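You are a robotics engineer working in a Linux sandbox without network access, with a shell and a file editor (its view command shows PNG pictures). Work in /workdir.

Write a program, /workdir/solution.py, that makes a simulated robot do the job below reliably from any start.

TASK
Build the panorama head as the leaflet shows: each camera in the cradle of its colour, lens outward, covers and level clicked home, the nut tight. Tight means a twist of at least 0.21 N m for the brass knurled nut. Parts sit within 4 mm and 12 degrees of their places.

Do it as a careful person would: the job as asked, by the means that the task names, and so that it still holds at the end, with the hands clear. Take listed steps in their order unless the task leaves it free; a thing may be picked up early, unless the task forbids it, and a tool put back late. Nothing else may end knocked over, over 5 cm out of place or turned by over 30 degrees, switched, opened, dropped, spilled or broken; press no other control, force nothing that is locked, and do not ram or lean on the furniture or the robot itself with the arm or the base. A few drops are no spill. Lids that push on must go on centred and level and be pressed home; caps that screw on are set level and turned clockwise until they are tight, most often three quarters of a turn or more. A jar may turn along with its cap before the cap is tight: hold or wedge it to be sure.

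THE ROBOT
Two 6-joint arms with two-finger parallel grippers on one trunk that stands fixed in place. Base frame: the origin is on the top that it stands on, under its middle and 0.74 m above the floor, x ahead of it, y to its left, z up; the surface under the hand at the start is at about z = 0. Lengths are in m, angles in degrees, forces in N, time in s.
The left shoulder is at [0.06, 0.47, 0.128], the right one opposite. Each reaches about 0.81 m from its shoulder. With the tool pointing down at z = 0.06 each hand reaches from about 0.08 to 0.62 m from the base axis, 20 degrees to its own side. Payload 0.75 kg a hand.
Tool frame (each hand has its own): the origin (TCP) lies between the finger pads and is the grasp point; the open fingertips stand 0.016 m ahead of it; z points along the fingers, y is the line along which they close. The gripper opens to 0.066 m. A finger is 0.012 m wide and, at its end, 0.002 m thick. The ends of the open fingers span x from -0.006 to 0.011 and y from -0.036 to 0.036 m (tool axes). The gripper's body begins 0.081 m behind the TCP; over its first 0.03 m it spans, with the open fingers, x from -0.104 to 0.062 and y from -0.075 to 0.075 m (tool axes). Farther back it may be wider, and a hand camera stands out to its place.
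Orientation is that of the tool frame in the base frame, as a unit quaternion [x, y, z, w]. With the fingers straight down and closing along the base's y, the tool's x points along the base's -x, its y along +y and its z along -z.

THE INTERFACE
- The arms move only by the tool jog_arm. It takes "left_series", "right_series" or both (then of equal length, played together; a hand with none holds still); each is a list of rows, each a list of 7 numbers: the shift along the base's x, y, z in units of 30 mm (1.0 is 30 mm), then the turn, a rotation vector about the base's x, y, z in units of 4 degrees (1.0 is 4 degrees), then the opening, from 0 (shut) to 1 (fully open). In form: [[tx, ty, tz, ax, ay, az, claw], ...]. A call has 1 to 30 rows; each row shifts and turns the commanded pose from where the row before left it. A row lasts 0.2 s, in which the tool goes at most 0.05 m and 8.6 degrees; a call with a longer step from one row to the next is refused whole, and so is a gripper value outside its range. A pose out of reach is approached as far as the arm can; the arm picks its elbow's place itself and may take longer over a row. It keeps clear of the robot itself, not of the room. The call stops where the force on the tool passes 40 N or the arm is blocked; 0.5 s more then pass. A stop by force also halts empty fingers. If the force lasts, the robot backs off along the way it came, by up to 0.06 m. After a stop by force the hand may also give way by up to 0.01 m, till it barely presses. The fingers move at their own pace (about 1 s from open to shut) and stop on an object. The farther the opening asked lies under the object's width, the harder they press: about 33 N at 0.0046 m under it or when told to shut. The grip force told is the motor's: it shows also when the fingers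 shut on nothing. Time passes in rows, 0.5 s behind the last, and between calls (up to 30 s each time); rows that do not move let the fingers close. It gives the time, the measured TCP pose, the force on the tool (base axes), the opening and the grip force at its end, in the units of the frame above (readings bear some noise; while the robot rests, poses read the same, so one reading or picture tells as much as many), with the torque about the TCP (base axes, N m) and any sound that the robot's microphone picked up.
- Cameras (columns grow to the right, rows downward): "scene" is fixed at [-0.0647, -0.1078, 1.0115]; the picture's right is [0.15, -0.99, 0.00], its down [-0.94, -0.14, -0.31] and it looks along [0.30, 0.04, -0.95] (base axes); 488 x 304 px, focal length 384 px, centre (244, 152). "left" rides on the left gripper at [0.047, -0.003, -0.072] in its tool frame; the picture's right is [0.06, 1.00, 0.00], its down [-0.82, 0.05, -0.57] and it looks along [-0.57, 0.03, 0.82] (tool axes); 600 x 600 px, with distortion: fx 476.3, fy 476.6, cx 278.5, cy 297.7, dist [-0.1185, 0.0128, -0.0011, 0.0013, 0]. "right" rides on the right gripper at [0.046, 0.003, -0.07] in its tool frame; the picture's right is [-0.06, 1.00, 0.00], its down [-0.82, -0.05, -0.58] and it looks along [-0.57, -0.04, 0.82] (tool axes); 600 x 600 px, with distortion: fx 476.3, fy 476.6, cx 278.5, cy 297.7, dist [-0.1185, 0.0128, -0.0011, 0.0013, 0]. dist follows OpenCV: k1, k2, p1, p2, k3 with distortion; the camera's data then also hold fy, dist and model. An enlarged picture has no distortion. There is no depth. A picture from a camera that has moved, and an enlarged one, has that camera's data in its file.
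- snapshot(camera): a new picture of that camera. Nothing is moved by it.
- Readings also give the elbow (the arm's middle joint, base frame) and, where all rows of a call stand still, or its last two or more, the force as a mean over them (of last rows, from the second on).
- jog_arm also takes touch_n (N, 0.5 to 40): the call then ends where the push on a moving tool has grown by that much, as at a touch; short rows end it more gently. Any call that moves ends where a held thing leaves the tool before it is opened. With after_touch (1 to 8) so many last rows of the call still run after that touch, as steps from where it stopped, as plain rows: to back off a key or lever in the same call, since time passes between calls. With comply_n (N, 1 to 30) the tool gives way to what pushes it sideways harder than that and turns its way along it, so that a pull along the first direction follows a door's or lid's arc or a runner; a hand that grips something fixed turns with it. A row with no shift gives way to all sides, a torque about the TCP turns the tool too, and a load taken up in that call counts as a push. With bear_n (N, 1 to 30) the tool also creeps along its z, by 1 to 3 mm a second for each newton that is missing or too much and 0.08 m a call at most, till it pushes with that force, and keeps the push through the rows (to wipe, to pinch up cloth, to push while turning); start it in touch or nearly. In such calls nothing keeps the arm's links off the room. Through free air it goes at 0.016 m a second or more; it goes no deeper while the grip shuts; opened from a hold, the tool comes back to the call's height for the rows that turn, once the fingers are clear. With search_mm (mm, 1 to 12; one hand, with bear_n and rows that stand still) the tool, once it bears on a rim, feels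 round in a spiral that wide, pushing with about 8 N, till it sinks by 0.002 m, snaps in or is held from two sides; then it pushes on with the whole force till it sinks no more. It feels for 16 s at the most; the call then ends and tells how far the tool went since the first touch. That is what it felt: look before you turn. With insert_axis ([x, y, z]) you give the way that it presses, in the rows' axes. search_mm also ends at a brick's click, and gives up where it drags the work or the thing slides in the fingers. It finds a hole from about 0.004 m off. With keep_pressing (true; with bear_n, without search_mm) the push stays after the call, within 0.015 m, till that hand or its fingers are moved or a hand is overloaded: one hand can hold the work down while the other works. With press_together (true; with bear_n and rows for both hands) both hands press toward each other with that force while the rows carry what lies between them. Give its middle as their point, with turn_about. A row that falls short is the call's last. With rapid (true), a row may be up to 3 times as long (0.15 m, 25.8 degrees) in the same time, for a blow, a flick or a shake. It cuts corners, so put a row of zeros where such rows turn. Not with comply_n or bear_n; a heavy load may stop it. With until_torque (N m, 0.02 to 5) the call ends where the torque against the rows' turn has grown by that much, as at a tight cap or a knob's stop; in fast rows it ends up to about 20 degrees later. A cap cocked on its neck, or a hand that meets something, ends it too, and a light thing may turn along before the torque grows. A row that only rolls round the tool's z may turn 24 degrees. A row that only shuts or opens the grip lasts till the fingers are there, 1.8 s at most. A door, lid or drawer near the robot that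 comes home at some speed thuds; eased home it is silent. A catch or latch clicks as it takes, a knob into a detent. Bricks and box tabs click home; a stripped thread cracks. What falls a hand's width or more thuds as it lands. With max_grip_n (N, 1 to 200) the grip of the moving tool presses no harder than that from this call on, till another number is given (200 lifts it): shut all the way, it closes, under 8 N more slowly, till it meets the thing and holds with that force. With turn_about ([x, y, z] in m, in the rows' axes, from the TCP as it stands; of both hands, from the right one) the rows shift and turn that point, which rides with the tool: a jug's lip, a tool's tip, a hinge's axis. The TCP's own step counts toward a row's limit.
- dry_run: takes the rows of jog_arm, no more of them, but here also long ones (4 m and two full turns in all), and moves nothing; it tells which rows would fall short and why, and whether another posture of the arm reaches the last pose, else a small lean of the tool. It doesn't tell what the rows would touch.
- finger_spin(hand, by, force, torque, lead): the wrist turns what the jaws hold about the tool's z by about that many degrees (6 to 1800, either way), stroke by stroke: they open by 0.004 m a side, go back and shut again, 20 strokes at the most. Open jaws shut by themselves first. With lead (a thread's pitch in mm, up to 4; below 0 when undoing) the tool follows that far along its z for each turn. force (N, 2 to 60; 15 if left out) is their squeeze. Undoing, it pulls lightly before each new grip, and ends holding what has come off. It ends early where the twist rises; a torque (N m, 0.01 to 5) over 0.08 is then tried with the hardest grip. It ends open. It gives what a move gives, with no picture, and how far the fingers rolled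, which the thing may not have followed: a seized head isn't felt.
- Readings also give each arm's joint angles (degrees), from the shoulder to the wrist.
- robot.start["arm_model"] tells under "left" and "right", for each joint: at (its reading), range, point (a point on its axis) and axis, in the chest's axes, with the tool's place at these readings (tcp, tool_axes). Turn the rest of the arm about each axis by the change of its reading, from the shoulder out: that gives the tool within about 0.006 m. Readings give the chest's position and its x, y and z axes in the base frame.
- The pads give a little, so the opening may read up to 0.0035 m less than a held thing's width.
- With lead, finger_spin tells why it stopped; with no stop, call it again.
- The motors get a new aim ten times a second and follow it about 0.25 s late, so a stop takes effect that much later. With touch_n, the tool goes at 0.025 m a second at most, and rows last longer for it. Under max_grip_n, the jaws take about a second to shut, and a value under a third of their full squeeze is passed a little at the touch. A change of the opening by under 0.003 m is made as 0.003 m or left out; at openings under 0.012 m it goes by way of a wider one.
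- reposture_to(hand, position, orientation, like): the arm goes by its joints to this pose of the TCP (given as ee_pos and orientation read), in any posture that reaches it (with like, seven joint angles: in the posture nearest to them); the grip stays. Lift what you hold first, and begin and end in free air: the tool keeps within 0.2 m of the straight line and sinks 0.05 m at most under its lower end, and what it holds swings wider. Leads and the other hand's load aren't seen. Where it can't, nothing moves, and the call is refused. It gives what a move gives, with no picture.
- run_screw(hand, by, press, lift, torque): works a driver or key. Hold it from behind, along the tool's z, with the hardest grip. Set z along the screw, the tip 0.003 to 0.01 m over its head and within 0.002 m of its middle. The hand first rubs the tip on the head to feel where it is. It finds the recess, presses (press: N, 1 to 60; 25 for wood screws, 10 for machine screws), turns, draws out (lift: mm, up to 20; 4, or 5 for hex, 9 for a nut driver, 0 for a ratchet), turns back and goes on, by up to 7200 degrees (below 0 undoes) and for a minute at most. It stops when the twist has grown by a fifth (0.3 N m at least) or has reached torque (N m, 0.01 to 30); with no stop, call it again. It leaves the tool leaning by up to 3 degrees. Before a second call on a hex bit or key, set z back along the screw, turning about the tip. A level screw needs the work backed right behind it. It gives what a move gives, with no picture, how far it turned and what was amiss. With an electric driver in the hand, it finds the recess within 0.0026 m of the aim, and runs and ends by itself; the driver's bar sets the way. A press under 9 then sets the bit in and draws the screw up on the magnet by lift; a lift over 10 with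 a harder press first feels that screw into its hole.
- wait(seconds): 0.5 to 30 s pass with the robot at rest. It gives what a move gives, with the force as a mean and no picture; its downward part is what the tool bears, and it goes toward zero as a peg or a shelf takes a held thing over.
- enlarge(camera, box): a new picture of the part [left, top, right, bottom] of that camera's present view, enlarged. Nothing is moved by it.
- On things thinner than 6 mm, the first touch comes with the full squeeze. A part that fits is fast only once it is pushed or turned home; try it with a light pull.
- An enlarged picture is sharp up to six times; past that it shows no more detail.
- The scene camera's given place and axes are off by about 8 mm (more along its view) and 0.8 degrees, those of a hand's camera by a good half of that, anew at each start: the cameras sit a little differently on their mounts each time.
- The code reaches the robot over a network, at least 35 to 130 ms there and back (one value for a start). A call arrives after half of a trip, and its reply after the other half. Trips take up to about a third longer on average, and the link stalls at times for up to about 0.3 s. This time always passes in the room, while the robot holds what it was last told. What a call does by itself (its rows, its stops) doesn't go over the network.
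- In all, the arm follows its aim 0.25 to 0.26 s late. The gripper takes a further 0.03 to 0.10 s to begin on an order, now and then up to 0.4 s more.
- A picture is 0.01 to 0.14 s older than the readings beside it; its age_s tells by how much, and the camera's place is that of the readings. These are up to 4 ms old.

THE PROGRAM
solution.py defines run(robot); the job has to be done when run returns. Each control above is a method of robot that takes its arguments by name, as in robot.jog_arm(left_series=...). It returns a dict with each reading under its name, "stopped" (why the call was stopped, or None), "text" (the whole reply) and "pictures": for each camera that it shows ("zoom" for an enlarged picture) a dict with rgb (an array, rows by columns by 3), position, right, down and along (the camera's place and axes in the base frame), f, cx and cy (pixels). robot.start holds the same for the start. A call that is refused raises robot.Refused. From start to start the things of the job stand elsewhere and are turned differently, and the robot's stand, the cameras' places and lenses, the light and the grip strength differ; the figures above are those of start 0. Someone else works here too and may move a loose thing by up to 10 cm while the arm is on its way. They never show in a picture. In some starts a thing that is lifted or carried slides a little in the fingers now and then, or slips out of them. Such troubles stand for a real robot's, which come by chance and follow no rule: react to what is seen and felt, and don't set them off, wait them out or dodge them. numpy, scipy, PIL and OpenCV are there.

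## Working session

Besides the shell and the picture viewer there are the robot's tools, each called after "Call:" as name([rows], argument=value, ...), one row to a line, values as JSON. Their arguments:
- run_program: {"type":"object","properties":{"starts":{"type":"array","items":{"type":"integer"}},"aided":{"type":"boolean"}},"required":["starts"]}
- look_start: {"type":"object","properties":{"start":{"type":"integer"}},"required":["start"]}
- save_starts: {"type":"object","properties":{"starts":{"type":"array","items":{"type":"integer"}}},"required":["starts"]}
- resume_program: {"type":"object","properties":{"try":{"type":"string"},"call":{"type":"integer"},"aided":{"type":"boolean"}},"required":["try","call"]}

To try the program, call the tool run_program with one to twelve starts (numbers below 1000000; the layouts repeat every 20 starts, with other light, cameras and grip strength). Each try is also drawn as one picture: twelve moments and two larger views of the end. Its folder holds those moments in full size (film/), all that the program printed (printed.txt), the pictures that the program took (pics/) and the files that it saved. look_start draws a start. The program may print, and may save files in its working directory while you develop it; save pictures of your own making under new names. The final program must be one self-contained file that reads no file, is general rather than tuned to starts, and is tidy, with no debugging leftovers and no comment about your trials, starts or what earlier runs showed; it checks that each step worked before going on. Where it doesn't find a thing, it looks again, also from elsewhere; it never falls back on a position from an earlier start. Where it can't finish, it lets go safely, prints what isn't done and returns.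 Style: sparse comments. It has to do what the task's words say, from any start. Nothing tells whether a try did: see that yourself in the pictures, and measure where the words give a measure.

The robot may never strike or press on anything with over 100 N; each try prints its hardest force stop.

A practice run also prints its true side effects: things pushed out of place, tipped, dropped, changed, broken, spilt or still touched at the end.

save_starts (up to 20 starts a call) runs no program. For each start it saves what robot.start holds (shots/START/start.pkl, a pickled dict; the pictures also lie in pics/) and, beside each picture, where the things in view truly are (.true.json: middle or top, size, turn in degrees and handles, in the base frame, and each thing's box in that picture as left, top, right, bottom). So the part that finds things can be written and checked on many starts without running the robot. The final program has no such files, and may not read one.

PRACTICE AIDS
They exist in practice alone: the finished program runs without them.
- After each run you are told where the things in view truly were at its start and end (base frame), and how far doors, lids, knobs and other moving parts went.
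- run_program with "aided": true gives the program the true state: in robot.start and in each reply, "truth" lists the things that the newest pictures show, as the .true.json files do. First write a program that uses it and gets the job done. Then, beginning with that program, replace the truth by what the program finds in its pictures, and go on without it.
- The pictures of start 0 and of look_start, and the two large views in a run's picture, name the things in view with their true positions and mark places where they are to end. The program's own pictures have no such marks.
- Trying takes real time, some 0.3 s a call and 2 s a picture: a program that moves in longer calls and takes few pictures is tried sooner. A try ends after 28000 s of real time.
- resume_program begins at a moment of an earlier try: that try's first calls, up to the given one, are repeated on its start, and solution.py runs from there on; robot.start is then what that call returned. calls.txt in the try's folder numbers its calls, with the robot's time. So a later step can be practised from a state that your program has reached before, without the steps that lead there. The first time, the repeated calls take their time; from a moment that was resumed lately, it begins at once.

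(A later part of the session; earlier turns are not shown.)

```bash
cd /workdir/dev && cat e_arm.py f_scene.py g_find.py
```

```text
# -------------------------------------------------------------------- arms

OPENING = 0.066
WHOLE = (0, 0, 600, 600)
STILL = np.zeros(6)


def eased(rows):
    t = np.linspace(0, 1, rows + 1)[1:]
    return t * t * (3 - 2 * t)


class Setback(Exception):
    """A step did not work."""


class Calibration:
    """Where a hand truly is: joint zeros, sag, the stand of the arm and the camera's mount."""

    SPREAD = np.r_[np.array([2, 1.5, 1.5, 3, 2, 3]) * DEG, np.array([0.1, 0.3, 0.4, 0.4]) * DEG,
                   [4 * MM] * 3, [0.5 * DEG] * 2, [4.5 * MM] * 3, [0.5 * DEG] * 3]

    def __init__(self, shoulder, mount):
        self.shoulder, self.drawn_mount = shoulder, mount
        self.values = np.zeros(len(self.SPREAD))

    def weights(self, q):
        T, points, axes = forward(self.shoulder, q)
        loads = (((points[1] + points[2]) / 2, 7.8), (0.4 * points[2] + 0.6 * points[3], 7.4),
                 (points[3] + 0.085 * T[:3, 2], 8.3))
        return np.array([sum(load * (axes[j, 1] * (c[0] - points[j, 0]) - axes[j, 0] * (c[1] - points[j, 1]))
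                             for c, load in loads[min(j - 1, 2):]) for j in range(1, 5)])

    def bend(self, q):
        return self.values[:6] + np.r_[0, self.values[6:10] * self.weights(q), 0]

    @property
    def stand(self):
        return pose(self.shoulder + self.values[10:13], rot(np.r_[self.values[13:15], 0])) @ pose(-self.shoulder)

    @property
    def mount(self):
        return pose(self.values[15:18], rot(self.values[18:21])) @ self.drawn_mount

    def tool(self, q):
        return self.stand @ forward(self.shoulder, q + self.bend(q))[0]

    def joints(self, T):
        true = inverse(self.shoulder, inv(self.stand) @ T)
        return wrap(true - self.bend(true - self.values[:6]))

    def rough_joints(self, poses):
        return wrap(inverse(self.shoulder, inv(self.stand) @ poses) - self.bend(np.radians([0, 20, 70, 0, 90, 0])))

    def slopes(self, q, point):
        """How the camera's frame shifts at a point and turns, per value, in base axes."""
        T, points, axes = forward(self.shoulder, q + self.bend(q))
        turns = np.vstack([axes, axes[1:5] * self.weights(q)[:, None], np.zeros((3, 3)), [EX, EY],
                           np.zeros((3, 3)), T[:3, :3].T])
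        centres = np.vstack([points, points[1:5], [self.shoulder] * 5, [T[:3, 3]] * 6])
        shifts = np.cross(turns, point - centres)
        shifts[10:13], shifts[15:18] = np.eye(3), T[:3, :3].T
        return np.hstack([shifts, turns]).T


class Arm:
    """Moves one arm in true coordinates, making up for the sag and friction of its joints."""

    GIVE = np.array([0.165, 0.165, 0.12, 0.45, 0.4, 0.4]) * DEG
    JERK = np.array([0.15, 0.2, 0.2, 0.11, 0.13, 0.2]) * DEG

    def __init__(self, robot, name):
        self.robot, self.name = robot, name
        self.side = 1 if name == "left" else -1
        start = robot.start
        self.shoulder = np.array(start["arm_model"][name]["point"][1]) + start["chest position"]
        self.take(start)
        self.lens = start["pictures"][name]
        self.model = Calibration(self.shoulder, inv(self.read) @ View(self.lens).at)
        self.gains = white_balance(self.lens["rgb"])
        self.aim, self.bias, self.claw = self.read, np.zeros(6), 1.0
        self.sounds = ""

    def take(self, reply):
        self.stopped = reply.get("stopped")
        self.read = pose(reply[self.name + "_ee_pos"], from_quat(reply[self.name + "_orientation"]))
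        self.q = inverse(self.shoulder, self.read)
        if np.isnan(self.q).any():
            self.q = np.radians(np.delete(reply[self.name + "_joint angles"], 2))
            self.q[[0, 3, 5]] *= -self.side
        self.opening = reply[self.name + "_opening"]
        self.force = np.array(reply.get(self.name + "_mean force", reply[self.name + "_ft_force"]))
        self.moment = np.array(reply[self.name + "_moment"])
        self.text = reply.get("text", "")

    @property
    def T(self):
        return self.model.tool(self.q)

    def solve(self, T):
        q = self.model.joints(T)
        return q if ((q > JOINT_LOW - 3 * DEG) & (q < JOINT_HIGH + 3 * DEG)).all() else None

    def jacobian(self, q, point):
        T, points, axes = forward(self.shoulder, q + self.model.bend(q))
        return np.hstack([np.cross(axes, apply(T, point) - points), axes]).T

    def friction(self, q):
        """The middle and the half width of the band in which a joint's command leads it at rest."""
        load = np.r_[0, self.model.weights(q), 0]
        return (self.bias - self.GIVE * load,
                np.array([0.19, 0.55 + 0.065 * abs(load[1]), 0.5, 0.2, 0.24, 0.22]) * DEG)

    @property
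    def slack(self):
        return np.nan_to_num(wrap(inverse(self.shoulder, self.aim) - self.q) - self.friction(self.q)[0])

    def reposture(self, q):
        """Goes there by the joints, which also makes the commanded pose known."""
        T = forward(self.shoulder, q + self.friction(q)[0] - self.bias)[0]
        like = np.insert(np.degrees(q) * [-self.side, 1, 1, -self.side, 1, -self.side], 2, 0)
        self.take(self.robot.reposture_to(hand=self.name, position=T[:3, 3].tolist(), orientation=to_quat(T),
                                          like=like.tolist()))
        self.aim, self.bias = self.read if self.stopped else T, np.zeros(6)

    def jog(self, steps, **options):
        """Sends steps of the commanded pose; tells why the call was stopped, if it was."""
        for first in range(0, len(steps), 30):
            some = steps[first:first + 30]
            rows = [[*map(float, step[:3] / 0.03), *map(float, step[3:] / (4 * DEG)), self.claw] for step in some]
            self.take(self.robot.jog_arm(**{self.name + "_series": rows}, **options))
            self.sounds += self.text
            for step in some:
                self.aim = nudged(self.aim, step)
            if self.stopped:
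                self.aim, self.bias = self.read, np.zeros(6)
                break
        return self.stopped

    def command(self, aims, rest=0, **options):
        aim, steps = self.aim, []
        for q in aims:
            step = gap(aim, forward(self.shoulder, q)[0])
            parts = int(max(norm(step[:3]) / 0.048, norm(step[3:]) / (8.4 * DEG))) + 1
            steps += [step / parts] * parts
            aim = nudged(aim, step)
        return self.jog(steps + [STILL] * rest, **options)

    def follow(self, path, fine=False, touching=False, rest=0, **options):
        """Goes through joint angles, a row for each. Fine moves add to the lead that a joint has."""
        q, slack, aims = self.q, self.slack, []
        for goal in path:
            middle, band = self.friction(goal)
            way = np.sign(goal - q)
            wanted = way * (np.maximum(0.75 * band, way * slack) if fine else band)
            slack = slack + (wanted - slack) * np.minimum(np.abs(goal - q) / (0.02 * DEG), 1)
            q = goal
            aims.append(q + middle + slack)
        if not self.command(aims, rest, **options) and not touching:
            miss = self.slack - slack
            self.bias = self.bias + miss - np.clip(miss, -0.6 * DEG, 0.6 * DEG)
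        return self.stopped

    def path_to(self, goal, pace=0.012):
        start = self.T
        step = gap(start, goal)
        rows = int(max(norm(step[:3]) / pace, norm(step[3:]) / (pace * 300 * DEG)) * 1.4) + 1
        path = np.array([self.model.joints(nudged(start, step * t)) for t in eased(rows)])
        if not (path[:, 2] > 20 * DEG).all() or np.abs(path[:, 4:] / [122, 173]).max() > DEG:
            raise Setback("a pose is out of reach")
        return path

    def line(self, goal, pace=0.012, **options):
        return self.follow(self.path_to(goal, pace), **options)

    def at_height(self, q, point, z):
        """The joint angles with the shoulder alone turned so that a point of the tool is at that height."""
        q = q.copy()
        for _ in range(3):
            q[1] += (z - apply(self.model.tool(q), point)[2]) / min(self.jacobian(q, point)[2, 1], -0.1)
        return q

    def settle(self, goal, point, within=0.8 * MM, height=1.0 * MM, angle=1.2 * DEG, tries=7, ahead=False):
        """Small moves of few joints bring a point of the tool to its goal; with ahead, the shoulder is left to do."""
        target = apply(goal, point)
        scale = 1 / np.array([within, within, height, angle, angle, angle])
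        joints = [0, 2, 3, 4, 5] if ahead else range(6)
        for attempt in range(tries + 1):
            q = self.at_height(self.q, point, target[2]) if ahead else self.q
            T = self.model.tool(q)
            error = np.r_[target - apply(T, point), gap(T, goal)[3:]] * scale
            worst = max(norm(error[:2]), abs(error[2]), norm(error[3:]))
            if worst < 1 or attempt == tries:
                break
            J = self.jacobian(q, point) * scale[:, None]
            if ahead:
                J = J - np.outer(J[:, 1], J[2] / J[2, 1])
            best = (np.inf, None)
            for count in range(1, len(joints) + 1):
                for used in map(list, itertools.combinations(joints, count)):
                    part = J[:, used]
                    move = np.linalg.solve(part.T @ part + np.eye(count) / (3 * DEG) ** 2, part.T @ error)
                    left = norm(error - part @ move) ** 2 + norm(part * self.JERK[used]) ** 2
                    if left < best[0]:
                        best = (left, np.eye(6)[:, used] @ move)
            if self.follow([self.q + 0.8 * best[1]], fine=True, rest=1):
                return np.inf
        return worst

    def bear(self, force, point, rows=3):
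        """Commands the joints so that a point of the tool, held where it is, pushes with that force."""
        middle, band = self.friction(self.q)
        torque = self.jacobian(self.q, point)[:3].T @ force
        wanted = self.GIVE * torque + band * np.clip(torque / [2, 2, 2, 0.5, 0.5, 0.5], -1, 1)
        return self.command(np.linspace(self.slack, wanted, rows + 1)[1:] + self.q + middle, rest=2)

    def grip(self, width, force=None):
        self.claw = float(np.clip(width / OPENING, 0, 1))
        self.jog([STILL] * 2, **({} if force is None else {"max_grip_n": force}))

    def pixels(self, points):
        """Where points show in the camera's plain picture, lens distortion included."""
        X = apply(inv(self.T @ self.model.mount), points)
        xy = np.clip(X[:, :2] / np.maximum(X[:, 2:], 1e-3), -0.9, 0.9)
        r2 = (xy ** 2).sum(1, keepdims=True)
        k = self.lens.get("dist", (0, 0))
        return xy * (1 + k[0] * r2 + k[1] * r2 ** 2) * self.lens["f"] + [self.lens["cx"], self.lens["cy"]]

    def look(self, points=None, margin=25, least=150):
        """An undistorted picture, enlarged round the points; its pose is the calibrated one."""
        box = WHOLE
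        if points is not None:
            uv = self.pixels(points)
            low, high = np.clip(uv.min(0) - margin, 0, 600), np.clip(uv.max(0) + margin, 0, 600)
            size = min(600, max(least, *(high - low)))
            corner = np.clip((low + high - size) / 2, 0, 600 - size)
            box = (*corner, *(corner + size))
        reply = self.robot.enlarge(camera=self.name, box=[int(round(v)) for v in box])
        view = View(reply["pictures"]["zoom"], self.gains)
        q = inverse(self.shoulder, view.at @ inv(self.model.drawn_mount))
        if not np.isnan(q).any():
            self.q = q
        view.arm, view.q, view.tool, view.opening = self, self.q, self.T, self.opening
        view.at = view.tool @ self.model.mount
        return view


def viewpoint(target, distance, R, offset=0.3):
    """The tool pose, turned as R, from which the camera has the target clear of the fingers."""
    ray = unit([-offset, 0, 1])
    return pose(target - R @ (np.array([0.0465, 0, -0.071]) + ray * distance), R)


def turned_by(R):
    out = np.zeros((6, 6))
    out[:3, :3] = out[3:, 3:] = R[:3, :3]
    return out


def spread(shift, turn):
    """A pose's covariance from standard deviations, one or three for each of shift and turn."""
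    return np.diag(np.r_[np.ones(3) * shift, np.ones(3) * turn] ** 2)


class Survey:
    """Fits the head's place and both arms' calibrations to sightings of the head."""

    def __init__(self, arms, head):
        self.arms, self.head, self.sightings = arms, head, []
        self.size = len(Calibration.SPREAD)
        self.prior = np.r_[[0.05, 0.05, 20 * DEG], Calibration.SPREAD, Calibration.SPREAD] ** -2
        self.covariance = np.diag(1 / self.prior)

    def expect(self, arm, q):
        """The head's pose in the camera's frame, and its slopes by all unknowns."""
        camera = arm.model.tool(q) @ arm.model.mount
        J = np.zeros((6, len(self.prior)))
        J[[0, 1, 5], [0, 1, 2]] = 1
        first = 3 + self.arms.index(arm) * self.size
        J[:, first:first + self.size] = -arm.model.slopes(q, self.head[:3, 3])
        return inv(camera) @ self.head, turned_by(camera).T @ J

    def add(self, arm, q, fit):
        self.sightings.append((arm, q, fit))
        noise = spread(0.2 * MM, 0.06 * DEG)
        for _ in range(3):
            values = np.r_[0, 0, 0, self.arms[0].model.values, self.arms[1].model.values]
            H, pull = np.diag(self.prior), -self.prior * values
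            for owner, angles, seen in self.sightings:
                T, J = self.expect(owner, angles)
                soften = np.linalg.inv(np.eye(6) + seen.information @ noise)
                W, miss = soften @ seen.information, gap(T, seen.T)
                trust = 1.0 if len(self.sightings) < 4 or seen is fit else 1 / (1 + miss @ W @ miss / 40)
                H += trust * J.T @ W @ J
                pull += trust * J.T @ (W @ miss + soften @ seen.pull)
            self.covariance = np.linalg.inv(H)
            step = self.covariance @ pull
            self.head = nudged(self.head, np.r_[step[:2], 0, 0, 0, step[2]])
            for k, owner in enumerate(self.arms):
                owner.model.values = owner.model.values + step[3 + k * self.size:3 + (k + 1) * self.size]


# ------------------------------------------------------------------- scene

PAD = np.array([3.5, 0, 11]) * MM
UP = np.eye(3)


def solid(centre, size, radius=0.0, R=None):
    """A box with rounded upright edges, given in mm."""
    return pose(np.array(centre) * MM, R), np.array(size) * MM / 2, radius * MM


def spins(count):
    return [rz(2 * math.pi * k / count) for k in range(count)]


@dataclass(eq=False)
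class Kind:
    """A sort of part. Pinches are (point in mm, closing axis, width in mm, cost); rests are ways to lie."""
    name: str
    mesh: Mesh
    solids: list
    symmetry: list
    pinches: list
    rests: list
    paint: str

    def __post_init__(self):
        self.round = len(self.symmetry) > 8
        grasps = []
        for point, axis, width, cost in self.pinches:
            down = -EZ if abs(axis[2]) < 0.5 else EX
            for angle, flip in itertools.product(np.arange(-180, 180, 7.5) * DEG, (1, -1)):
                z = rot(axis * angle) @ down
                R = np.array([np.cross(axis * flip, z), axis * flip, z]).T
                grasps.append((pose(np.array(point) * MM - R @ PAD, R), width * MM, cost))
        self.grasps, self.widths, self.costs = map(np.array, zip(*grasps)) if grasps else ((), (), ())

    def resting(self, xy, R, floor=0.0):
        """The pose, turned as R, with the middle over xy and the lowest point on the floor."""
        middle = R @ self.mesh.centre
        return pose([xy[0] - middle[0], xy[1] - middle[1], floor - (self.mesh.verts @ R[2]).min()], R)


def camera_kind(colour):
    pinches = [((0, 0, 34), EX, 58, 0), ((0, 0, 24), EX, 58, 1), ((0, 0, 22), EZ, 44, 3)]
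    pinches += [((x, 0, z), EY, 26, 2) for x in (-21, 21) for z in (30, 37)]
    return Kind(colour + " camera", CAMERAS[colour], [solid((0, 0, 22), (58, 26, 44), 4), solid((0, -16, 29), (23, 6, 23))],
                spins(1), pinches, [UP, rx(-90 * DEG), rx(72 * DEG), ry(90 * DEG), ry(-90 * DEG), rx(math.pi)], colour)


KINDS = {kind.name: kind for kind in [camera_kind(colour) for colour in COLOURS] + [
    Kind("cell", CELL, [solid((0, 0, 17), (32, 11, 34), 2)], spins(2),
         [((0, 0, 31), EX, 32, 0), ((0, 0, 32.5), EX, 32, 1), ((0, 0, 31), EY, 11, 1.5), ((0, 0, 17), EZ, 34, 3)]
         + [((0, y, z), EX, 32, 1.2) for y in (-3, 3) for z in (20, 30, 32)],
         [UP, rx(90 * DEG), ry(90 * DEG), rx(math.pi)], "yellow"),
    Kind("cover", COVER, [solid((0, 0, 6.5), (42, 21, 13), 3)], spins(2),
         [((0, 0, z), axis, width, cost + extra) for z, cost in ((8.5, 0), (10.5, 0.6), (6.5, 1))
          for axis, width, extra in ((EX, 42, 0), (EY, 21, 0.5))],
         [UP, rx(90 * DEG), ry(90 * DEG)], "black"),
    Kind("clamp", CLAMP, [solid((0, 0, 9), (30, 30, 18), 15)]
         + [solid(R @ [38, 0, 3], (50, 22, 6), 4, R) for R in map(rz, np.radians([30, 150, 270]))], spins(3),
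         [((0, 0, z), rz(a * DEG) @ EX, 30, cost) for a in range(0, 60, 10) for z, cost in ((13.5, 0), (15.5, 0.8))],
         [UP, rx(math.pi)], "orange"),
    Kind("nut", NUT, [solid((0, 0, 10), (30, 30, 12), 15)], spins(24),
         [((0, 0, 11), EX, 30, 0), ((0, 0, 13), EX, 30, 0.8)], [UP, rx(math.pi), rx(90 * DEG)], "brass"),
    Kind("level", LEVEL, [solid((0, 0, 11), (22, 22, 22), 11)], spins(24),
         [((0, 0, 16), EX, 22, 0), ((0, 0, 18), EX, 22, 0.8), ((0, 0, 11), EX, 22, 1)],
         [UP, rx(90 * DEG), rx(math.pi)], "white"),
    Kind("tube", TUBE, [solid((0, 0, 29), (28, 28, 58), 14)], spins(24),
         [((0, 0, 46), EX, 28, 0), ((0, 0, 34), EX, 28, 1)], [UP, rx(90 * DEG)], "steel")]}
HEAD_KIND = Kind("head", HEAD, [solid((0, 0, 7), (174, 174, 14), 87), solid((0, 0, 52), (15, 15, 105), 7.5),
                                (SOCKET @ pose([0, 0, 3.5 * MM]), np.array([15.5, 15.5, 3.5]) * MM, 6 * MM)]
                 + [(at @ pose([0, 0, 6.5 * MM]), np.array([33.5, 17.5, 6.5]) * MM, 3 * MM) for at in CRADLES.values()],
                 spins(1), [], [UP], "steel")
TRAY_SOLIDS = ([solid((0, 0, 2), (208, 268, 4))] + [solid((x, 0, 4.5), (5, 268, 9)) for x in (-102, 102)]
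               + [solid((0, y, 4.5), (208, 5, 9)) for y in (-132, 132)])
HOLDER_SOLIDS = [(at @ pose([0, 0, 5 * MM]), np.array([24.3, 13.9, 5]) * MM, 2 * MM) for at in HOLDERS]
TRAY_KINDS = [Kind(name, TRAYS[name], TRAY_SOLIDS + extra, spins(1), [], [UP], "tray")
              for name, extra in (("camera tray", HOLDER_SOLIDS), ("parts tray", []))]


@dataclass(eq=False)
class Thing:
    """A thing's pose, in the room or, with a parent, on the head or in a hand."""
    kind: Kind
    local: np.ndarray
    parent: object = None

    @property
    def T(self):
        return self.local if self.parent is None else self.parent.T @ self.local

    @property
    def middle(self):
        return apply(self.T, self.kind.mesh.centre)

    def put(self, T, parent=None):
        self.parent, self.local = parent, T if parent is None else inv(parent.T) @ T

    def solids(self, T=None):
        T = self.T if T is None else T
        return [(T @ at, half, radius) for at, half, radius in self.kind.solids]

    def corners(self, T=None):
        low, high = self.kind.mesh.verts.min(0), self.kind.mesh.verts.max(0)
        return apply(self.T if T is None else T, list(itertools.product(*zip(low, high))))


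class Obstacles:
    def __init__(self, solids):
        at, self.half, self.radius = map(np.array, zip(*solids))
        self.centre, self.axes = at[:, :3, 3], at[:, :3, :3]

    def distances(self, points, rows=slice(None)):
        d = np.abs((points - self.centre[rows, None]) @ self.axes[rows]) - self.half[rows, None]
        radius = self.radius[rows, None]
        x, y, z = d[..., 0] + radius, d[..., 1] + radius, d[..., 2]
        flat = np.hypot(np.maximum(x, 0), np.maximum(y, 0)) + np.minimum(np.maximum(x, y), 0) - radius
        return np.hypot(np.maximum(flat, 0), np.maximum(z, 0)) + np.minimum(np.maximum(flat, z), 0)

    def clearance(self, points, padding=0.0):
        """The least distance of the points from the solids and the table."""
        middle = (points.min(0) + points.max(0)) / 2
        near = self.distances(middle[None])[:, 0] < np.linalg.norm(points - middle, axis=1).max() + 0.03
        return float((np.vstack([self.distances(points, near), points[None, :, 2]]) - padding).min())


def outline(corners, spacing):
    corners = np.array(corners, float)
    return np.vstack([np.linspace(a, b, int(norm(b - a) / spacing) + 2)[:-1]
                      for a, b in zip(corners, np.roll(corners, -1, 0))])


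def gripper_points():
    """Points on the shut +y finger and on the hand's body, each with the room it needs."""
    _, base, tip = np.array(finger_mesh(), float)
    finger = np.vstack([outline(tip + (base - tip) * t, 3 + 9 * t) for t in (0, .05, .11, .18, .27, .38, .5, .64, .8, 1)]
                       + [outline(base + [0, 0, dz], 12) for dz in (-12, -24)])
    body = np.vstack([outline([(x0, -y, z), (x1, -y, z), (x1, y, z), (x0, y, z)], 12) for x0, x1, y, z in (
        (-24, 24, 75, -81), (-8, 8, 60, -81), (-30, 30, 75, -105), (40, 62, 12, -76), (24, 64, 12, -95),
        (-95, -60, 30, -104), (-78, -30, 12, -108), (-106, -50, 32, -125), (-104, 35, 32, -150), (-35, 35, 40, -200))])
    return finger * MM, np.clip(0.06 * (16 - finger[:, 2]), 0, 4) * MM, body * MM


FINGER_POINTS, FINGER_PADDING, BODY_POINTS = gripper_points()


def hand_points(opening, body=True):
    finger = FINGER_POINTS + [0, opening / 2, 0]
    points = [finger, finger * [1, -1, 1]] + [BODY_POINTS] * body
    return np.vstack(points), np.r_[FINGER_PADDING, FINGER_PADDING, [6 * MM] * len(BODY_POINTS) * body]


class Scene:
    """What is known of the things on the table."""

    def __init__(self, arms):
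        self.arms, self.head, self.things, self.trays = arms, None, [], []
        self.fixtures = [solid((0, 0, 500), (120, 120, 1000), 60)]
        self.fixtures += [solid((*arm.shoulder[:2] / MM, 80), (170, 170, 160), 85) for arm in arms]

    def standing(self, without=()):
        return [thing for thing in [self.head] + self.trays + self.things
                if thing is not None and thing not in without and thing.parent not in self.arms]

    def obstacles(self, without=(), extra=()):
        return Obstacles(self.fixtures + list(extra) + [s for thing in self.standing(without) for s in thing.solids()])

    def bodies(self, view, without=(), around=None):
        """Meshes and their poses in the camera's frame; with around, only those that may overlap that ball."""
        eye = inv(view.at)
        bodies = [(thing.kind.mesh, eye @ thing.T) for thing in [self.head] + self.trays + self.things
                  if thing is not None and thing not in without and thing.parent in (None, self.head, view.arm)]
        bodies += [(mesh, eye @ view.tool @ pose([0, side * view.opening / 2, 0])) for side, mesh in FINGERS.items()]
        if around is None:
            return bodies
        centre, radius = apply(eye, around[0]), around[1]

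        def overlaps(mesh, T):
            other = apply(T, mesh.centre)
            apart = math.acos(np.clip(unit(other) @ unit(centre), -1, 1))
            return apart < math.asin(min(1, mesh.radius / norm(other))) + math.asin(min(1, radius / norm(centre)))
        return [body for body in bodies if overlaps(*body)]

    def fit(self, view, thing, shift, turn, T=None, axes=UP, wide=4 * MM, start=None):
        """Fits a thing, and what is mounted on it, to a picture. Returns its pose in the room and the fit."""
        T = thing.T if T is None else T
        mounted = [other for other in self.things if other.parent is thing]
        members = [(thing.kind.mesh, np.eye(4))] + [(other.kind.mesh, other.local) for other in mounted]
        eye, middle = inv(view.at), apply(T if start is None else start, thing.kind.mesh.centre)
        frame = turned_by(eye[:3, :3] @ axes)
        reaches = [max(3.0, min(48.0, wide * view.f / max(0.05, apply(eye, middle)[2])))]
        while reaches[-1] > 4:
            reaches.append(max(3.0, reaches[-1] / 2))
        fit = fit_pose(view, members, eye @ T, frame @ np.linalg.inv(spread(shift, turn)) @ frame.T,
                       self.bodies(view, mounted + [thing], (middle, thing.kind.mesh.radius + wide)), reaches + [3],
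                       600 if thing is self.head else 220, None if start is None else eye @ start)
        return view.at @ fit.T, fit


# --------------------------------------------------------------- searching

def plan_grid(x_range, y_range, z, step):
    x, y = np.meshgrid(np.arange(*x_range, step), np.arange(*y_range, step), indexing="ij")
    return np.dstack([x, y, np.full_like(x, z)])


def resample(view, points):
    """The picture's colours at points of the room, and which of these it shows."""
    X = apply(inv(view.at), points)
    uv = view.project(X)
    return view.sample(uv), view.inside(uv, 1) & (X[..., 2] > 0.01)


def find_head(view):
    """The likeliest pose of the head in a picture, by the three coloured frames, and its score."""
    step = 2.5 * MM
    grid = plan_grid((0.05, 0.62), (-0.3, 0.3), 0.02, step)
    rgb, shown = resample(view, grid)
    maps = {colour: cv2.dilate((likeness(rgb, colour, view.light) * shown).astype(np.float32), np.ones((3, 3)))
            for colour in CRADLES}
    best = (-1.0, None)
    for yaw in np.arange(0, 360, 6) * DEG:
        scores = []
        for colour, at in CRADLES.items():
            rim, hole = np.zeros((2, 71, 71), np.float32)
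            for image, ring, width in ((rim, oblong(63, 31, 2, 0), 1), (hole, oblong(44, 8, 2, 0), -1)):
                corners = apply(pose(R=rz(yaw)) @ at, ring * MM)[:, 1::-1] / step + 35
                cv2.drawContours(image, [np.round(corners).astype(np.int32)], 0, 1.0, width)
            scores.append(cv2.filter2D(maps[colour], -1, rim / rim.sum() - 0.5 * hole / hole.sum()))
        total = np.mean(scores, 0) * 0.6 + np.min(scores, 0) * 0.4
        i, j = np.unravel_index(total.argmax(), total.shape)
        if total[i, j] > best[0]:
            best = (float(total[i, j]), pose([*grid[i, j, :2], 0], rz(yaw)))
    return best[1], best[0]
```

```bash
cd /workdir/dev && cat h_plan.py i_job.py
```

```text
# ---------------------------------------------------------------- planning

CRUISE = 0.13
HOVER = 12 * MM


def posture_cost(q):
    """How far joint angles are from comfortable ones; infinite outside their range."""
    d = np.degrees(q)
    cost = ((np.maximum(48 - d[..., 2], 0) / 12) ** 2 + (np.maximum(d[..., 4] - 106, 0) / 8) ** 2
            + (np.maximum(40 - d[..., 4], 0) / 12) ** 2 + (d[..., 3] / 90) ** 2 + (d[..., 5] / 165) ** 6)
    return np.where(((q > JOINT_LOW) & (q < JOINT_HIGH)).all(-1), cost, np.inf)


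def raised(arm, q, points, height):
    """The joint angles with the shoulder turned back until the points of the tool are above a height."""
    for _ in range(2):
        heights = apply(arm.model.tool(q), points)[:, 2]
        if heights.min() < height - 1 * MM:
            q = arm.at_height(q, points[heights.argmin()], height)
    return q


class Stances:
    """The cost of each grasp of a thing at one pose, for one arm. Collisions are checked on demand.

    With entry, the thing is set down from that far above; without, it is picked up."""

    def __init__(self, arm, thing, T, obstacles, entry=None, symmetry=None, grasps=None, upright=25 * DEG):
        self.arm, self.thing, self.obstacles, self.entry = arm, thing, obstacles, entry
        kind = thing.kind
        self.poses = np.array([T @ pose(R=R) for R in symmetry or kind.symmetry])
        self.widths = kind.widths if grasps is None else np.full(len(grasps), arm.opening + 1.5 * MM)
        self.tools = self.poses[:, None] @ (kind.grasps if grasps is None else grasps)
        lean = np.arccos(np.clip(-self.tools[..., 2, 2], -1, 1))
        self.cost = np.where(lean < 64 * DEG, (lean / upright) ** 2 + (self.tools[..., 2, 1] / 0.3) ** 2, np.inf)
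        some = np.isfinite(self.cost)
        angles = [arm.model.rough_joints(T) for T in self.course(self.tools[some])]
        self.cost[some] += np.max([posture_cost(q) for q in angles], 0)
        self.cost[some] += np.where(np.ptp(angles, axis=0)[:, 5] < math.pi, 0, np.inf)
        self.openings = {}

    def course(self, tool):
        """The tool at the thing, and at the ends of its straight ways in and out."""
        above, back = tool.copy(), tool.copy()
        if self.entry is not None:
            above[..., 2, 3] += self.entry + 4 * MM
            return [tool, above]
        above[..., 2, 3] += 20 * MM
        back[..., :3, 3] -= tool[..., :3, 2] * 40 * MM
        return [tool, above, back]

    def checked(self, grasp):
        """Whether the best way to take that grasp has been checked before; if not, it is now."""
        index = (int(self.cost[:, grasp].argmin()), grasp)
        if index in self.openings:
            return True
        self.openings[index], penalty = self.check(index)
        self.cost[index] += penalty
        return False

    def check(self, index):
        arm, (tool, *ends), width = self.arm, self.course(self.tools[index]), self.widths[index[1]]
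        angles = [arm.solve(T) for T in [tool] + ends]
        if any(q is None for q in angles):
            return width, np.inf
        shut = hand_points(width, body=False)
        room = self.obstacles.clearance(apply(tool, shut[0]), shut[1])
        for at, half, radius in self.thing.solids(self.poses[index[0]])[1:]:
            room = min(room, Obstacles([(at, half, radius)]).clearance(apply(tool, shut[0])))
        way = [tool] + [nudged(tool, gap(tool, end) * t) for end in ends for t in (0.25, 0.6, 1)]
        for q in angles[1:]:
            high = raised(arm, q, shut[0][::12], CRUISE)
            way += [arm.model.tool(q + (high - q) * t) for t in (0.3, 0.65, 1)]
        best = (width, np.inf)
        for spare, extra in ((14 * MM, 0), (8 * MM, 0.5)) if self.entry is None else ((8 * MM, 0),):
            opening = min(OPENING, width + spare)
            points, padding = hand_points(opening)
            least = room
            for T in way:
                if least > 1 * MM:
                    least = min(least, self.obstacles.clearance(apply(T, points), padding))
            penalty = extra + (max(4.5 * MM - least, 0) / (2 * MM)) ** 2 if least > 1 * MM else np.inf
            if penalty < best[1]:
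                best = (opening, penalty)
            if penalty < 0.5:
                break
        eye = (ends[-1] @ arm.model.mount)[:3, 3]
        sight = np.linspace(eye, apply(tool, PAD), 12)[:8]
        return best[0], best[1] + (max(25 * MM - self.obstacles.clearance(sight), 0) / (12 * MM)) ** 2

    def choice(self, grasp):
        """The thing's pose, the tool's pose and the opening for the best way to take a grasp."""
        index = (int(self.cost[:, grasp].argmin()), grasp)
        return self.poses[index[0]], self.tools[index], self.openings[index]


def best_grasp(stances, costs=0.0, limit=np.inf):
    """The grasp that suits all stances best, and its cost."""
    while True:
        total = costs + sum(s.cost.min(0) for s in stances)
        grasp = int(total.argmin())
        if not total[grasp] < limit:
            return None, np.inf
        if all(s.checked(grasp) for s in stances):
            return grasp, float(total[grasp])


@dataclass
class Leg:
    """One carry: an arm, its stances for picking, a grasp, and where to set down if not at the goal."""
    cost: float
    arm: Arm = None
    pick: Stances = None
    grasp: int = None
    stopover: np.ndarray = None


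def plan_carry(scene, thing, goal, entry, shun=()):
    """The first leg of the best way to bring a thing to its goal, by way of a stopover if need be."""
    kind, arms, obstacles = thing.kind, scene.arms, scene.obstacles([thing])
    picks = [Stances(arm, thing, thing.T, obstacles, upright=35 * DEG) for arm in arms]
    for pick in picks:
        for arm, tool in shun:
            if arm is pick.arm:
                pick.cost += 3 * ((pick.tools[..., :3, :3] * tool[:3, :3]).sum((-1, -2)) > 2.8)
    places = [Stances(arm, thing, goal, obstacles, entry, upright=17 * DEG) for arm in arms]
    best = Leg(np.inf)
    for pick, place in zip(picks, places):
        grasp, cost = best_grasp([pick, place], kind.costs, best.cost)
        if grasp is not None:
            best = Leg(cost, pick.arm, pick, grasp)
    detour = 5.0
    if best.cost < detour + 2:
        return best
    spots = [np.array([x, y]) for x in np.arange(0.14, 0.45, 0.03) for y in np.arange(-0.4, 0.41, 0.04)]
    reach = kind.mesh.radius + 22 * MM
    spots = [xy for xy in spots if obstacles.distances(np.array([[*xy, 6 * MM]])).min() > reach]
    spots.sort(key=lambda xy: norm((xy - [0.2, 0]) * [1, 1.5]))
    spots = spots[:1] + [xy for xy in spots[1:] if norm(xy - spots[0]) > 0.07][:2]
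    for rests in (kind.rests[:1], [R for R in kind.rests if abs(R[2, 2]) < 0.1]):
        turning = rests[0] is not UP
        if turning and (best.arm or tilt_of(thing.T) < 100 * DEG):
            break
        headings = spins(1 if kind.round and not turning else 12)
        for xy, R, heading in itertools.product(spots, rests, headings):
            stop = kind.resting(xy, heading @ R)
            second = 0.0 if turning else min(best_grasp(
                [Stances(place.arm, thing, stop, obstacles, upright=35 * DEG), place], kind.costs, best.cost - detour)[1]
                for place in places)
            for pick in picks if second + detour < best.cost else ():
                down = Stances(pick.arm, thing, stop, obstacles, 5 * MM, upright=35 * DEG)
                grasp, first = best_grasp([pick, down], kind.costs, best.cost - detour - second)
                if grasp is not None:
                    best = Leg(first + second + detour, pick.arm, pick, grasp, stop)
    return best


# --------------------------------------------------------------------- job

GRIP = 18.0


@dataclass
class Step:
    """A part, its seat on the head, and how far above that seat it first meets its guide."""
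    name: str
    kind: Kind
    seat: np.ndarray
    entry: float
    base: "Step" = None
    clicks: bool = False
    thing: Thing = None


def leaflet_steps():
    steps = [Step("the spacer tube", KINDS["tube"], pose([0, 0, DECK]), POST_TOP - DECK),
             Step("the level", KINDS["level"], SOCKET, 7 * MM, clicks=True)]
    cameras = [Step(f"the {colour} camera", KINDS[colour + " camera"], CRADLES[colour], 13 * MM) for colour in COLOURS]
    cells = [Step(f"the cell of {step.name}", KINDS["cell"], pose([0, 0, 20 * MM]), 24 * MM, step) for step in cameras]
    covers = [Step(f"the cover of {step.name}", KINDS["cover"], pose([0, 0, 44 * MM]), 10 * MM, step, True)
              for step in cameras]
    top = DECK + 58 * MM
    return steps + cameras + cells + covers + [
        Step("the clamp", KINDS["clamp"], pose([0, 0, top]), POST_TOP - top),
        Step("the nut", KINDS["nut"], pose([0, 0, top + 18 * MM]), POST_TOP - top - 18 * MM)]


class Job:
    def __init__(self, robot):
        self.robot = robot
        self.arms = [Arm(robot, "left"), Arm(robot, "right")]
        self.scene = Scene(self.arms)
        self.steps = leaflet_steps()

    # ---- moving about

    def held(self, arm):
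        return next((thing for thing in self.scene.things if thing.parent is arm), None)

    def travel(self, arm, goal, alone=True):
        """Rises by the shoulder, crosses above everything and sinks to the joint angles."""
        if alone:
            self.park(self.arms[arm is self.arms[0]])
        thing = self.held(arm)
        points = hand_points(arm.opening)[0][::5]
        if thing:
            points = np.vstack([points, thing.corners(thing.local)])
        first, last = (raised(arm, q, points, CRUISE) for q in (arm.q, goal))
        lever = np.array([0.5, 0.5, 0.4, 0.3, 0.3, 0.2])
        path = []
        for a, b, pace in ((arm.q, first, 0.025), (first, last, 0.028 if thing else 0.04), (last, goal, 0.02)):
            if np.abs(b - a).max() > 0.01 * DEG:
                leg = a + np.outer(eased(int(1.3 * np.abs((b - a) * lever).max() / pace) + 3), b - a)
                path += [raised(arm, q, points, CRUISE) for q in leg] if b is last else list(leg)
        if path and arm.follow(path):
            raise Setback("the arm was stopped on its way: " + arm.stopped)

    def park(self, arm):
        q = arm.solve(pose([0.26, 0.42 * arm.side, 0.2], pointing(0, 10 * DEG)))
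        if np.abs(q - arm.q)[:3].max() > 8 * DEG:
            self.travel(arm, q, alone=False)

    def stances(self, arm, target, distances, leans, low=0.12):
        """Joint angles from which the camera sees a point, clear of the fingers."""
        turns = [rot(lean * DEG * rz(way) @ EX) for lean in leans for way in np.arange(8 if lean else 1) * 45 * DEG]
        tools = np.array([viewpoint(target, distance, R @ pointing(heading * DEG))
                          for R in turns for heading in range(0, 360, 30) for distance in distances])
        angles = arm.model.rough_joints(tools)
        obstacles, points = self.scene.obstacles(), hand_points(OPENING)[0][::9]
        return [(q, T) for q, T in zip(angles, tools) if posture_cost(q) < 4
                and apply(T, points)[:, 2].min() > low and obstacles.clearance(apply(T, points)) > 0.03]

    # ---- calibrating

    def calibrate(self, head):
        """Views the head from many sides with each hand, and so learns where the hands truly are."""
        survey, weight = Survey(self.arms, head), np.linalg.inv(spread(0.5 * MM, 0.15 * DEG))
        prior = np.linalg.inv(spread(0.02, 5 * DEG))
        for arm in self.arms:
            good = 0
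            for _ in range(14):
                def worth(option):
                    J = survey.expect(arm, option[0])[1]
                    gain = np.linalg.slogdet(np.eye(6) + weight @ J @ survey.covariance @ J.T)[1]
                    return gain - 0.3 * np.abs(option[0] - arm.q).max()
                self.travel(arm, max(self.stances(arm, survey.head[:3, 3] + [0, 0, 0.02], (0.24, 0.3),
                                                  (0, 15, 30) if good else (0, 10), 0.15 if good else 0.18), key=worth)[0])
                view = arm.look()
                start = survey.expect(arm, view.q)[0] if good > 1 else inv(view.at) @ find_head(view)[0]
                fit = fit_pose(view, [(HEAD, np.eye(4))], start, prior, self.scene.bodies(view), (30, 16, 8, 4, 3), 700)
                if fit.found > 0.7:
                    survey.add(arm, view.q, fit)
                    good += 1
                if good == 7:
                    break
            else:
                raise Setback("the head could not be measured")
        self.scene.head = Thing(HEAD_KIND, survey.head)

    # ---- picking

    def inspect(self, arm, thing, wide=5 * MM):
        """Measures a loose thing anew; tells whether it is there."""
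        view = arm.look(thing.corners(), margin=50)
        T, fit = self.scene.fit(view, thing, np.array([5, 5, 1.5]) * MM, np.array([3, 3, 8]) * DEG, wide=wide)
        note("inspect", thing, T, fit, view)
        if fit.found > 0.55:
            thing.put(T)
        return fit.found > 0.55

    def pick(self, thing, leg):
        arm = leg.arm
        _, tool, opening = leg.pick.choice(leg.grasp)
        width, before = thing.kind.widths[leg.grasp], thing.middle
        arm.claw = opening / OPENING
        self.travel(arm, arm.solve(leg.pick.course(tool)[2]))
        hold = inv(thing.T) @ tool
        if not self.inspect(arm, thing):
            raise Setback("it is no longer where it was")
        if thing.kind.round:
            tool = shifted(tool, thing.middle - before)
        else:
            tool = thing.T @ hold
        for back, within in ((18 * MM, 1.5 * MM), (0, 1.0 * MM)):
            goal = tool @ pose([0, 0, -back])
            if arm.line(shifted(goal, [0, 0, 1.5 * MM]), 0.008) or arm.force[2] > 16:
                raise Setback("the fingers met something")
            worst = arm.settle(goal, PAD, within, 3 * MM if back else 1 * MM, 2 * DEG, 2 if back else 5)
        note("settled", worst, gap(tool, arm.T))
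        self.inspect(arm, thing, 3 * MM)
        arm.grip(0, GRIP)
        note("grip", arm.opening, width)
        if abs(arm.opening - width + 1.5 * MM) > 3 * MM:
            raise Setback("the fingers did not close on it")
        thing.put(thing.T, arm)
        thing.local[1, 3] -= apply(thing.local, apply(inv(inv(thing.T) @ tool), np.zeros(3)) * 0 + apply(inv(thing.T) @ tool, PAD))[1]
        if arm.line(shifted(arm.T, [0, 0, 18 * MM]), 0.008):
            raise Setback("it did not come up: " + arm.stopped)

    # ---- placing

    def goal_of(self, step):
        return (step.base.thing.T if step.base else self.scene.head.T) @ step.seat

    def measure(self, arm, thing, step, wide):
        """One picture of the held thing and of the head under it."""
        scene, head = self.scene, self.scene.head
        around = self.goal_of(step)[:3, 3] + 0.05 * np.vstack([UP[:2], -UP[:2]])
        view = arm.look(np.vstack([thing.corners(), around]))
        T, fit = scene.fit(view, thing, np.array([2.5, 1, 2.5]) * MM, np.array([3, 6, 4]) * DEG, axes=view.tool[:3, :3],
                           wide=wide)
        note("in hand", thing, T, fit, view)
        if fit.found < 0.45:
            raise Setback("it is not in the fingers as it was")
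        thing.put(T, arm)
        T, fit = scene.fit(view, head, np.array([1.5, 1.5, 0.7]) * MM, np.array([0.15, 0.15, 0.6]) * DEG, wide=wide)
        note("head", head, T, fit, view)
        if fit.found < 0.45:
            raise Setback("the head is not where it was")
        head.put(T)
        if step.base:
            base = step.base.thing
            T, fit = scene.fit(view, base, np.array([0.5, 0.5, 0.2]) * MM, np.array([0.3, 0.2, 0.8]) * DEG, wide=2 * MM)
            note("base", base, T, fit, view)
            base.put(T, head)

    def seating(self, arm, thing, goal, entry):
        """The best of the equal poses in which the held thing can reach a goal."""
        options = Stances(arm, thing, goal, self.scene.obstacles(), entry, grasps=inv(thing.local)[None], upright=17 * DEG)
        if best_grasp([options])[0] is None:
            raise Setback("it cannot be fitted as it is held")
        return inv(goal) @ options.choice(0)[0]

    def insert(self, arm, thing, step):
        turn = self.seating(arm, thing, self.goal_of(step), step.entry)

        def tool(height):
            goal = self.goal_of(step) @ turn
            if thing.kind.round:
                goal = goal @ pose(R=rz(rotvec(goal[:3, :3].T @ wanted[:3, :3] @ thing.local[:3, :3])[2]))
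            return shifted(goal, [0, 0, height]) @ inv(thing.local)

        def height():
            return thing.T[2, 3] - self.goal_of(step)[2, 3]

        def poised(above):
            q = arm.solve(tool(step.entry))
            if q is None:
                raise Setback("its place is out of reach")
            return arm.at_height(q, thing.local[:3, 3], self.goal_of(step)[2, 3] + step.entry + above)

        wanted = self.goal_of(step) @ turn @ inv(thing.local)
        self.travel(arm, raised(arm, poised(HOVER), thing.corners(thing.local), CRUISE))
        self.measure(arm, thing, step, 5 * MM)
        arm.follow(arm.q + np.outer(eased(10), poised(9 * MM) - arm.q))
        self.measure(arm, thing, step, 2.5 * MM)
        point = thing.local[:3, 3]
        worst = arm.settle(tool(step.entry), point, 0.4 * MM, ahead=True, tries=10)
        note("aimed", worst, height())
        arm.follow([arm.at_height(arm.q, point, self.goal_of(step)[2, 3] + step.entry + h) for h in np.array([5, 3]) * MM], fine=True)
        worst = arm.settle(tool(step.entry), point, 0.4 * MM, ahead=True, tries=5)
        note("aimed", worst, height(), gap(self.goal_of(step) @ turn, thing.T), truth=thing)
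        arm.follow([arm.at_height(arm.q, point, self.goal_of(step)[2, 3] + step.entry - h) for h in np.array([-1, 1, 3, 5]) * MM],
                   fine=True, touching=True, rest=2)
        note("entered", height(), gap(self.goal_of(step) @ turn, thing.T), arm.force, truth=thing)
        if thing.kind.name == "nut":
            return
        while height() > 14 * MM:
            arm.line(tool(max(height() - 25 * MM, 8 * MM)), 0.005, touching=True, rest=2)
            note("down", height(), gap(self.goal_of(step) @ turn, thing.T), arm.force)
            if arm.force[2] > 14:
                raise Setback("it does not go in")
        arm.line(tool(-1 * MM), 0.003, touching=True, rest=2)
        note("seated", height(), gap(self.goal_of(step) @ turn, thing.T), arm.force, truth=thing)
        for force in (10, 20, 28) if step.clicks else (6,):
            arm.bear(-force * EZ, point)
            note("borne", force, height(), gap(self.goal_of(step) @ turn, thing.T), arm.force, said(arm), truth=thing)
        arm.bear(-2 * EZ, point)
        thing.put(self.goal_of(step) @ turn, self.scene.head)
        step.thing = thing
        self.release(arm)
        view = arm.look(thing.corners(), margin=60)
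        T, fit = self.scene.fit(view, thing, np.array([1, 1, 2]) * MM, 1.5 * DEG, wide=4 * MM)
        note("after", thing, T, fit, view, truth=thing)

    def release(self, arm):
        arm.grip(arm.opening + 9 * MM)
        arm.follow(arm.q + np.outer(eased(6), arm.at_height(arm.q, PAD, apply(arm.T, PAD)[2] + 22 * MM) - arm.q))

    def set_down(self, arm, thing, stop):
        goal = stop @ self.seating(arm, thing, stop, 5 * MM)
        self.travel(arm, arm.solve(shifted(goal, [0, 0, 20 * MM]) @ inv(thing.local)))
        view = arm.look(thing.corners())
        T, fit = self.scene.fit(view, thing, np.array([2.5, 1, 2.5]) * MM, np.array([3, 6, 4]) * DEG, axes=view.tool[:3, :3])
        note("in hand", thing, T, fit, view)
        thing.put(T, arm)
        tool = goal @ inv(thing.local)
        arm.line(shifted(tool, [0, 0, 5 * MM]), 0.006)
        arm.settle(shifted(tool, [0, 0, 4 * MM]), thing.local[:3, 3], 2 * MM, 2 * MM)
        arm.line(shifted(tool, [0, 0, -1.5 * MM]), 0.003, touching=True)
        note("set down", gap(goal, thing.T), arm.force, truth=thing)
        thing.put(goal)
        self.release(arm)

    def do(self, step):
        while step.thing is None:
            loose = [thing for thing in self.scene.things if thing.kind is step.kind and thing.parent is None]
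            leg, thing = min(((plan_carry(self.scene, thing, self.goal_of(step), step.entry), thing) for thing in loose),
                             key=lambda option: option[0].cost)
            if leg.arm is None:
                raise Setback("no way to carry it was found")
            note("PLAN", step.name, leg.arm.name, leg.cost, leg.stopover is not None, math.degrees(math.acos(-leg.pick.choice(leg.grasp)[1][2, 2])))
            self.pick(thing, leg)
            if leg.stopover is None:
                self.insert(leg.arm, thing, step)
                return leg.arm, thing
            self.set_down(leg.arm, thing, leg.stopover)
```

```bash
cd /workdir/dev && cat x_common.py t6.py k3.py lib.py dbg.py build.sh last.sh c1.py
```

```text
import pickle, time
np.set_printoptions(precision=1, suppress=True, linewidth=200)
LOG, CALLS, CTX = [], [], {}
def keep(view, **k):
    LOG.append(dict(jpg=cv2.imencode('.jpg', np.clip(view.rgb[..., ::-1], 0, 255).astype(np.uint8), [1, 95])[1], f=view.f, c=view.c, at=view.at, q=view.q, tool=view.tool, opening=view.opening, arm=view.arm.name, call=len(CALLS), **k))
def dump(**k):
    pickle.dump(dict(log=LOG, calls=CALLS, **k), open('log.pkl', 'wb'))
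class Recorder:
    def __init__(self, robot): self._r = robot; self.start = robot.start; self.Refused = robot.Refused; self.truth = robot.start.get('truth')
    def __getattr__(self, name):
        def call(**k):
            r = getattr(self._r, name)(**k); self.truth = r.get('truth') or self.truth
            CALLS.append((name, k, {a: b for a, b in r.items() if a not in ('pictures',)})); return r
        return call
def said(arm):
    return [l for l in arm.text.split('\n') if not l.startswith(('left', 'right', 'chest', 'time', 'stops so'))]
def fmt(x):
    if isinstance(x, np.ndarray) and x.shape == (6,): return str(x / [MM, MM, MM, DEG, DEG, DEG])
    if isinstance(x, float): return '%.1f' % (x / MM) + 'mm' if abs(x) < 0.11 else '%.1f' % x
    return str(x)
def note(what, *a, truth=None):
    if a and isinstance(a[0], Thing):
        thing, T, fit, view = a; g = gap(thing.T, T)
        keep(view, what=what, kind=thing.kind.name, T=T, T0=thing.T, found=fit.found, scene=[(t.kind.name, t.T) for t in CTX['job'].scene.standing() + [t for t in CTX['job'].scene.things if t.parent is view.arm]])
        s = '#%d %s found %.2f/%d %s' % (len(LOG) - 1, thing.kind.name, fit.found, fit.points, fmt(g))
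    else: s = ' '.join(map(fmt, a))
    if truth is not None and CTX['job'].robot.truth and 'G' in CTX:
        c = apply(inv(CTX['G']), truth.middle); t = min((t for t in CTX['job'].robot.truth if truth.kind.name.split()[-1] in t['name'].split()[-1]), key=lambda t: norm(c - t['centre']), default=None)
        if t: s += ' | true-est %s tilt %s z %s' % ((t['centre'] - c) / MM, t.get('tilt'), t.get('foot_top_z'))
    print('%4d %s %s' % (len(CALLS), what, s))
def truth_frame(head, truth):
    t = [t for t in truth if t['name'] == 'round steel head'][0]
    return head @ inv(pose([t['centre'][0], t['centre'][1], 0], rz(t['yaw'] * DEG)))
def things_from_truth(scene, truth, G):
    for t in truth:
        n = t['name']; last = n.split()[-1]; key = n.split()[0] + ' camera' if last == 'camera' else last
        R = rz(t['yaw'] * DEG)
        if last == 'tray': scene.trays.append(Thing(TRAY_KINDS['parts' in n], G @ pose([*t['centre'][:2], 0], R)))
        elif key in KINDS: scene.things.append(Thing(KINDS[key], G @ KINDS[key].resting(t['centre'], R, t['foot_top_z'][0])))


def run(robot):
    robot = Recorder(robot); job = CTX['job'] = Job(robot); truth = robot.start['truth']
    try:
        view = View(robot.enlarge(camera='scene', box=[0, 0, 488, 304])['pictures']['zoom'])
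        head, score = find_head(view)
        job.scene.fixtures.append(solid((640, 0, 60), (320, 500, 100), 0, ry(-54 * DEG)))
        for arm in job.arms: arm.reposture(arm.q)
        job.calibrate(head)
        CTX['G'] = truth_frame(job.scene.head.T, truth); things_from_truth(job.scene, truth, CTX['G'])
        for step in job.steps:
            arm, thing = job.do(step)
        arm.grip(0, 200)
    finally:
        dump(values=[a.model.values for a in job.arms], G=CTX.get('G'))
from lib import *
from c1 import arms_for,FakeRobot
exec(open('dev/x_common.py').read())
def truth_of(s):
    out={}
    for f in sorted(glob.glob(f'shots/{s}/pics/*.true.json')):
        for t in json.load(open(f)): out[(t['name'],tuple(t['centre']))]=t
    return list(out.values())
for s in map(int,sys.argv[1:]):
    job=Job(FakeRobot(pickle.load(open(f'shots/{s}/start.pkl','rb'))));tr=truth_of(s);sc=job.scene
    sc.head=Thing(HEAD_KIND,inv(truth_frame(np.eye(4),tr)));things_from_truth(sc,[t for t in tr if 'yaw' in t],np.eye(4));print(s,sc.head.T[:2,3]*1000,end=' ');t0=time.time()
    for st in job.steps:
        o=[(plan_carry(sc,t,job.goal_of(st),st.entry),t) for t in sc.things if t.kind is st.kind and t.parent is None]
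        if not o: print('?',end=' ');st.thing=Thing(st.kind,job.goal_of(st));continue
        leg,t=min(o,key=lambda x:x[0].cost)
        print('%s:%s%.0f%s'%(st.kind.name[:3],leg.arm.name[0].upper() if leg.arm else '-',leg.cost,'*' if leg.stopover is not None else '')+('/%d'%round(math.degrees(math.acos(-leg.pick.choice(leg.grasp)[1][2,2]))) if leg.arm else ''),end=' ')
        t.put(job.goal_of(st),sc.head);st.thing=t
    print('%.0fs'%(time.time()-t0))
import sys,pickle,time,os,json,glob
sys.path.insert(0,'/workdir/dev')
from mont import mont
for f in ('a_geom','b_mesh','c_shapes','d_fit','e_arm','f_scene','g_find','h_plan','i_job','dbg'):
    if os.path.exists(f'/workdir/dev/{f}.py'): exec(compile(open(f'/workdir/dev/{f}.py').read(),f,'exec'))
np.set_printoptions(precision=2,suppress=True,linewidth=170)
S={'left':np.array([0.06,0.47,0.128]),'right':np.array([0.06,-0.47,0.128])}
def show(ims,cols,size=None): mont([i[...,::-1] for i in ims],cols,size)
def draw(view,bodies,others=(),count=900,scale=1,img=None,col=(255,255,0)):
    im=np.clip(view.rgb*(170/max(view.light,60)),0,255).astype(np.uint8) if img is None else img
    if img is None and scale!=1: im=cv2.resize(im,None,fx=scale,fy=scale,interpolation=cv2.INTER_CUBIC)
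    im=np.ascontiguousarray(im)
    bd=Backdrop(list(bodies)+list(others))
    for m,T in bodies:
        c=contour(view,m,T,bd,count)
        for u in c.uv: cv2.circle(im,tuple(np.round(((u+0.5)*scale-0.5)*16).astype(int)),14,col,-1,cv2.LINE_AA,4)
    return im
def info6(pos,ang): return np.diag(1/np.r_[np.ones(3)*pos,np.ones(3)*ang]**2)
#!/bin/sh
# build.sh [extra files]: concatenates the modules (+ experiment) into solution.py
cd /workdir/dev; cat [a-k]_*.py "$@" > ../solution.py; python -c "import ast;ast.parse(open('/workdir/solution.py').read())" && wc -l ../solution.py
ls -d /workdir/runs/*_start$1 | tail -1
from lib import *
from h1 import truthpose
class FakeRobot:
    def __init__(s,st): s.start=st
def arms_for(s):
    r=FakeRobot(pickle.load(open(f'shots/{s}/start.pkl','rb')));return [Arm(r,'left'),Arm(r,'right')]
if __name__=='__main__':
  for s in (10,1):
    arms=arms_for(s);L=pickle.load(open(f'runs/005_start{s}/log.pkl','rb'))[2:];sv=None;TH=truthpose(L[0])
    for n,l in enumerate(L):
        arm=arms[l['cam']=='right'];v=View(l['pic']);q=inverse(arm.shoulder,v.at@inv(arm.model.drawn_mount));v.at=arm.model.tool(q)@arm.model.mount
        k=n%26
        if k<3:
            t=time.time();H,sc=find_head(v);print('find %.2f %.1fs'%(sc,time.time()-t),end=' ')
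            if sv is None: sv=Survey(arms,H)
        T,J=sv.expect(arm,q);cov=J@sv.covariance@J.T
        f=fit_pose(v,[(HEAD,np.eye(4))],T if k>=3 else inv(v.at)@H,np.linalg.inv(spread(.02,5*DEG)),reaches=(30,16,8,4,3),count=700)
        g=gap(T,f.T)
        if k<12 or k>23: print(k,'found %.2f'%f.found,g[:3]/MM,g[3:]/DEG,'sd',np.sqrt(np.diag(cov))[:3]/MM)
        if f.found>0.7 and k<8: sv.add(arm,q,f)
    print(gap(TH,sv.head)/[MM,MM,MM,DEG,DEG,DEG])
    for a in arms: print(a.model.values[15:18]/MM,np.sqrt(np.diag(sv.covariance))[18:21]/MM)
    break
```

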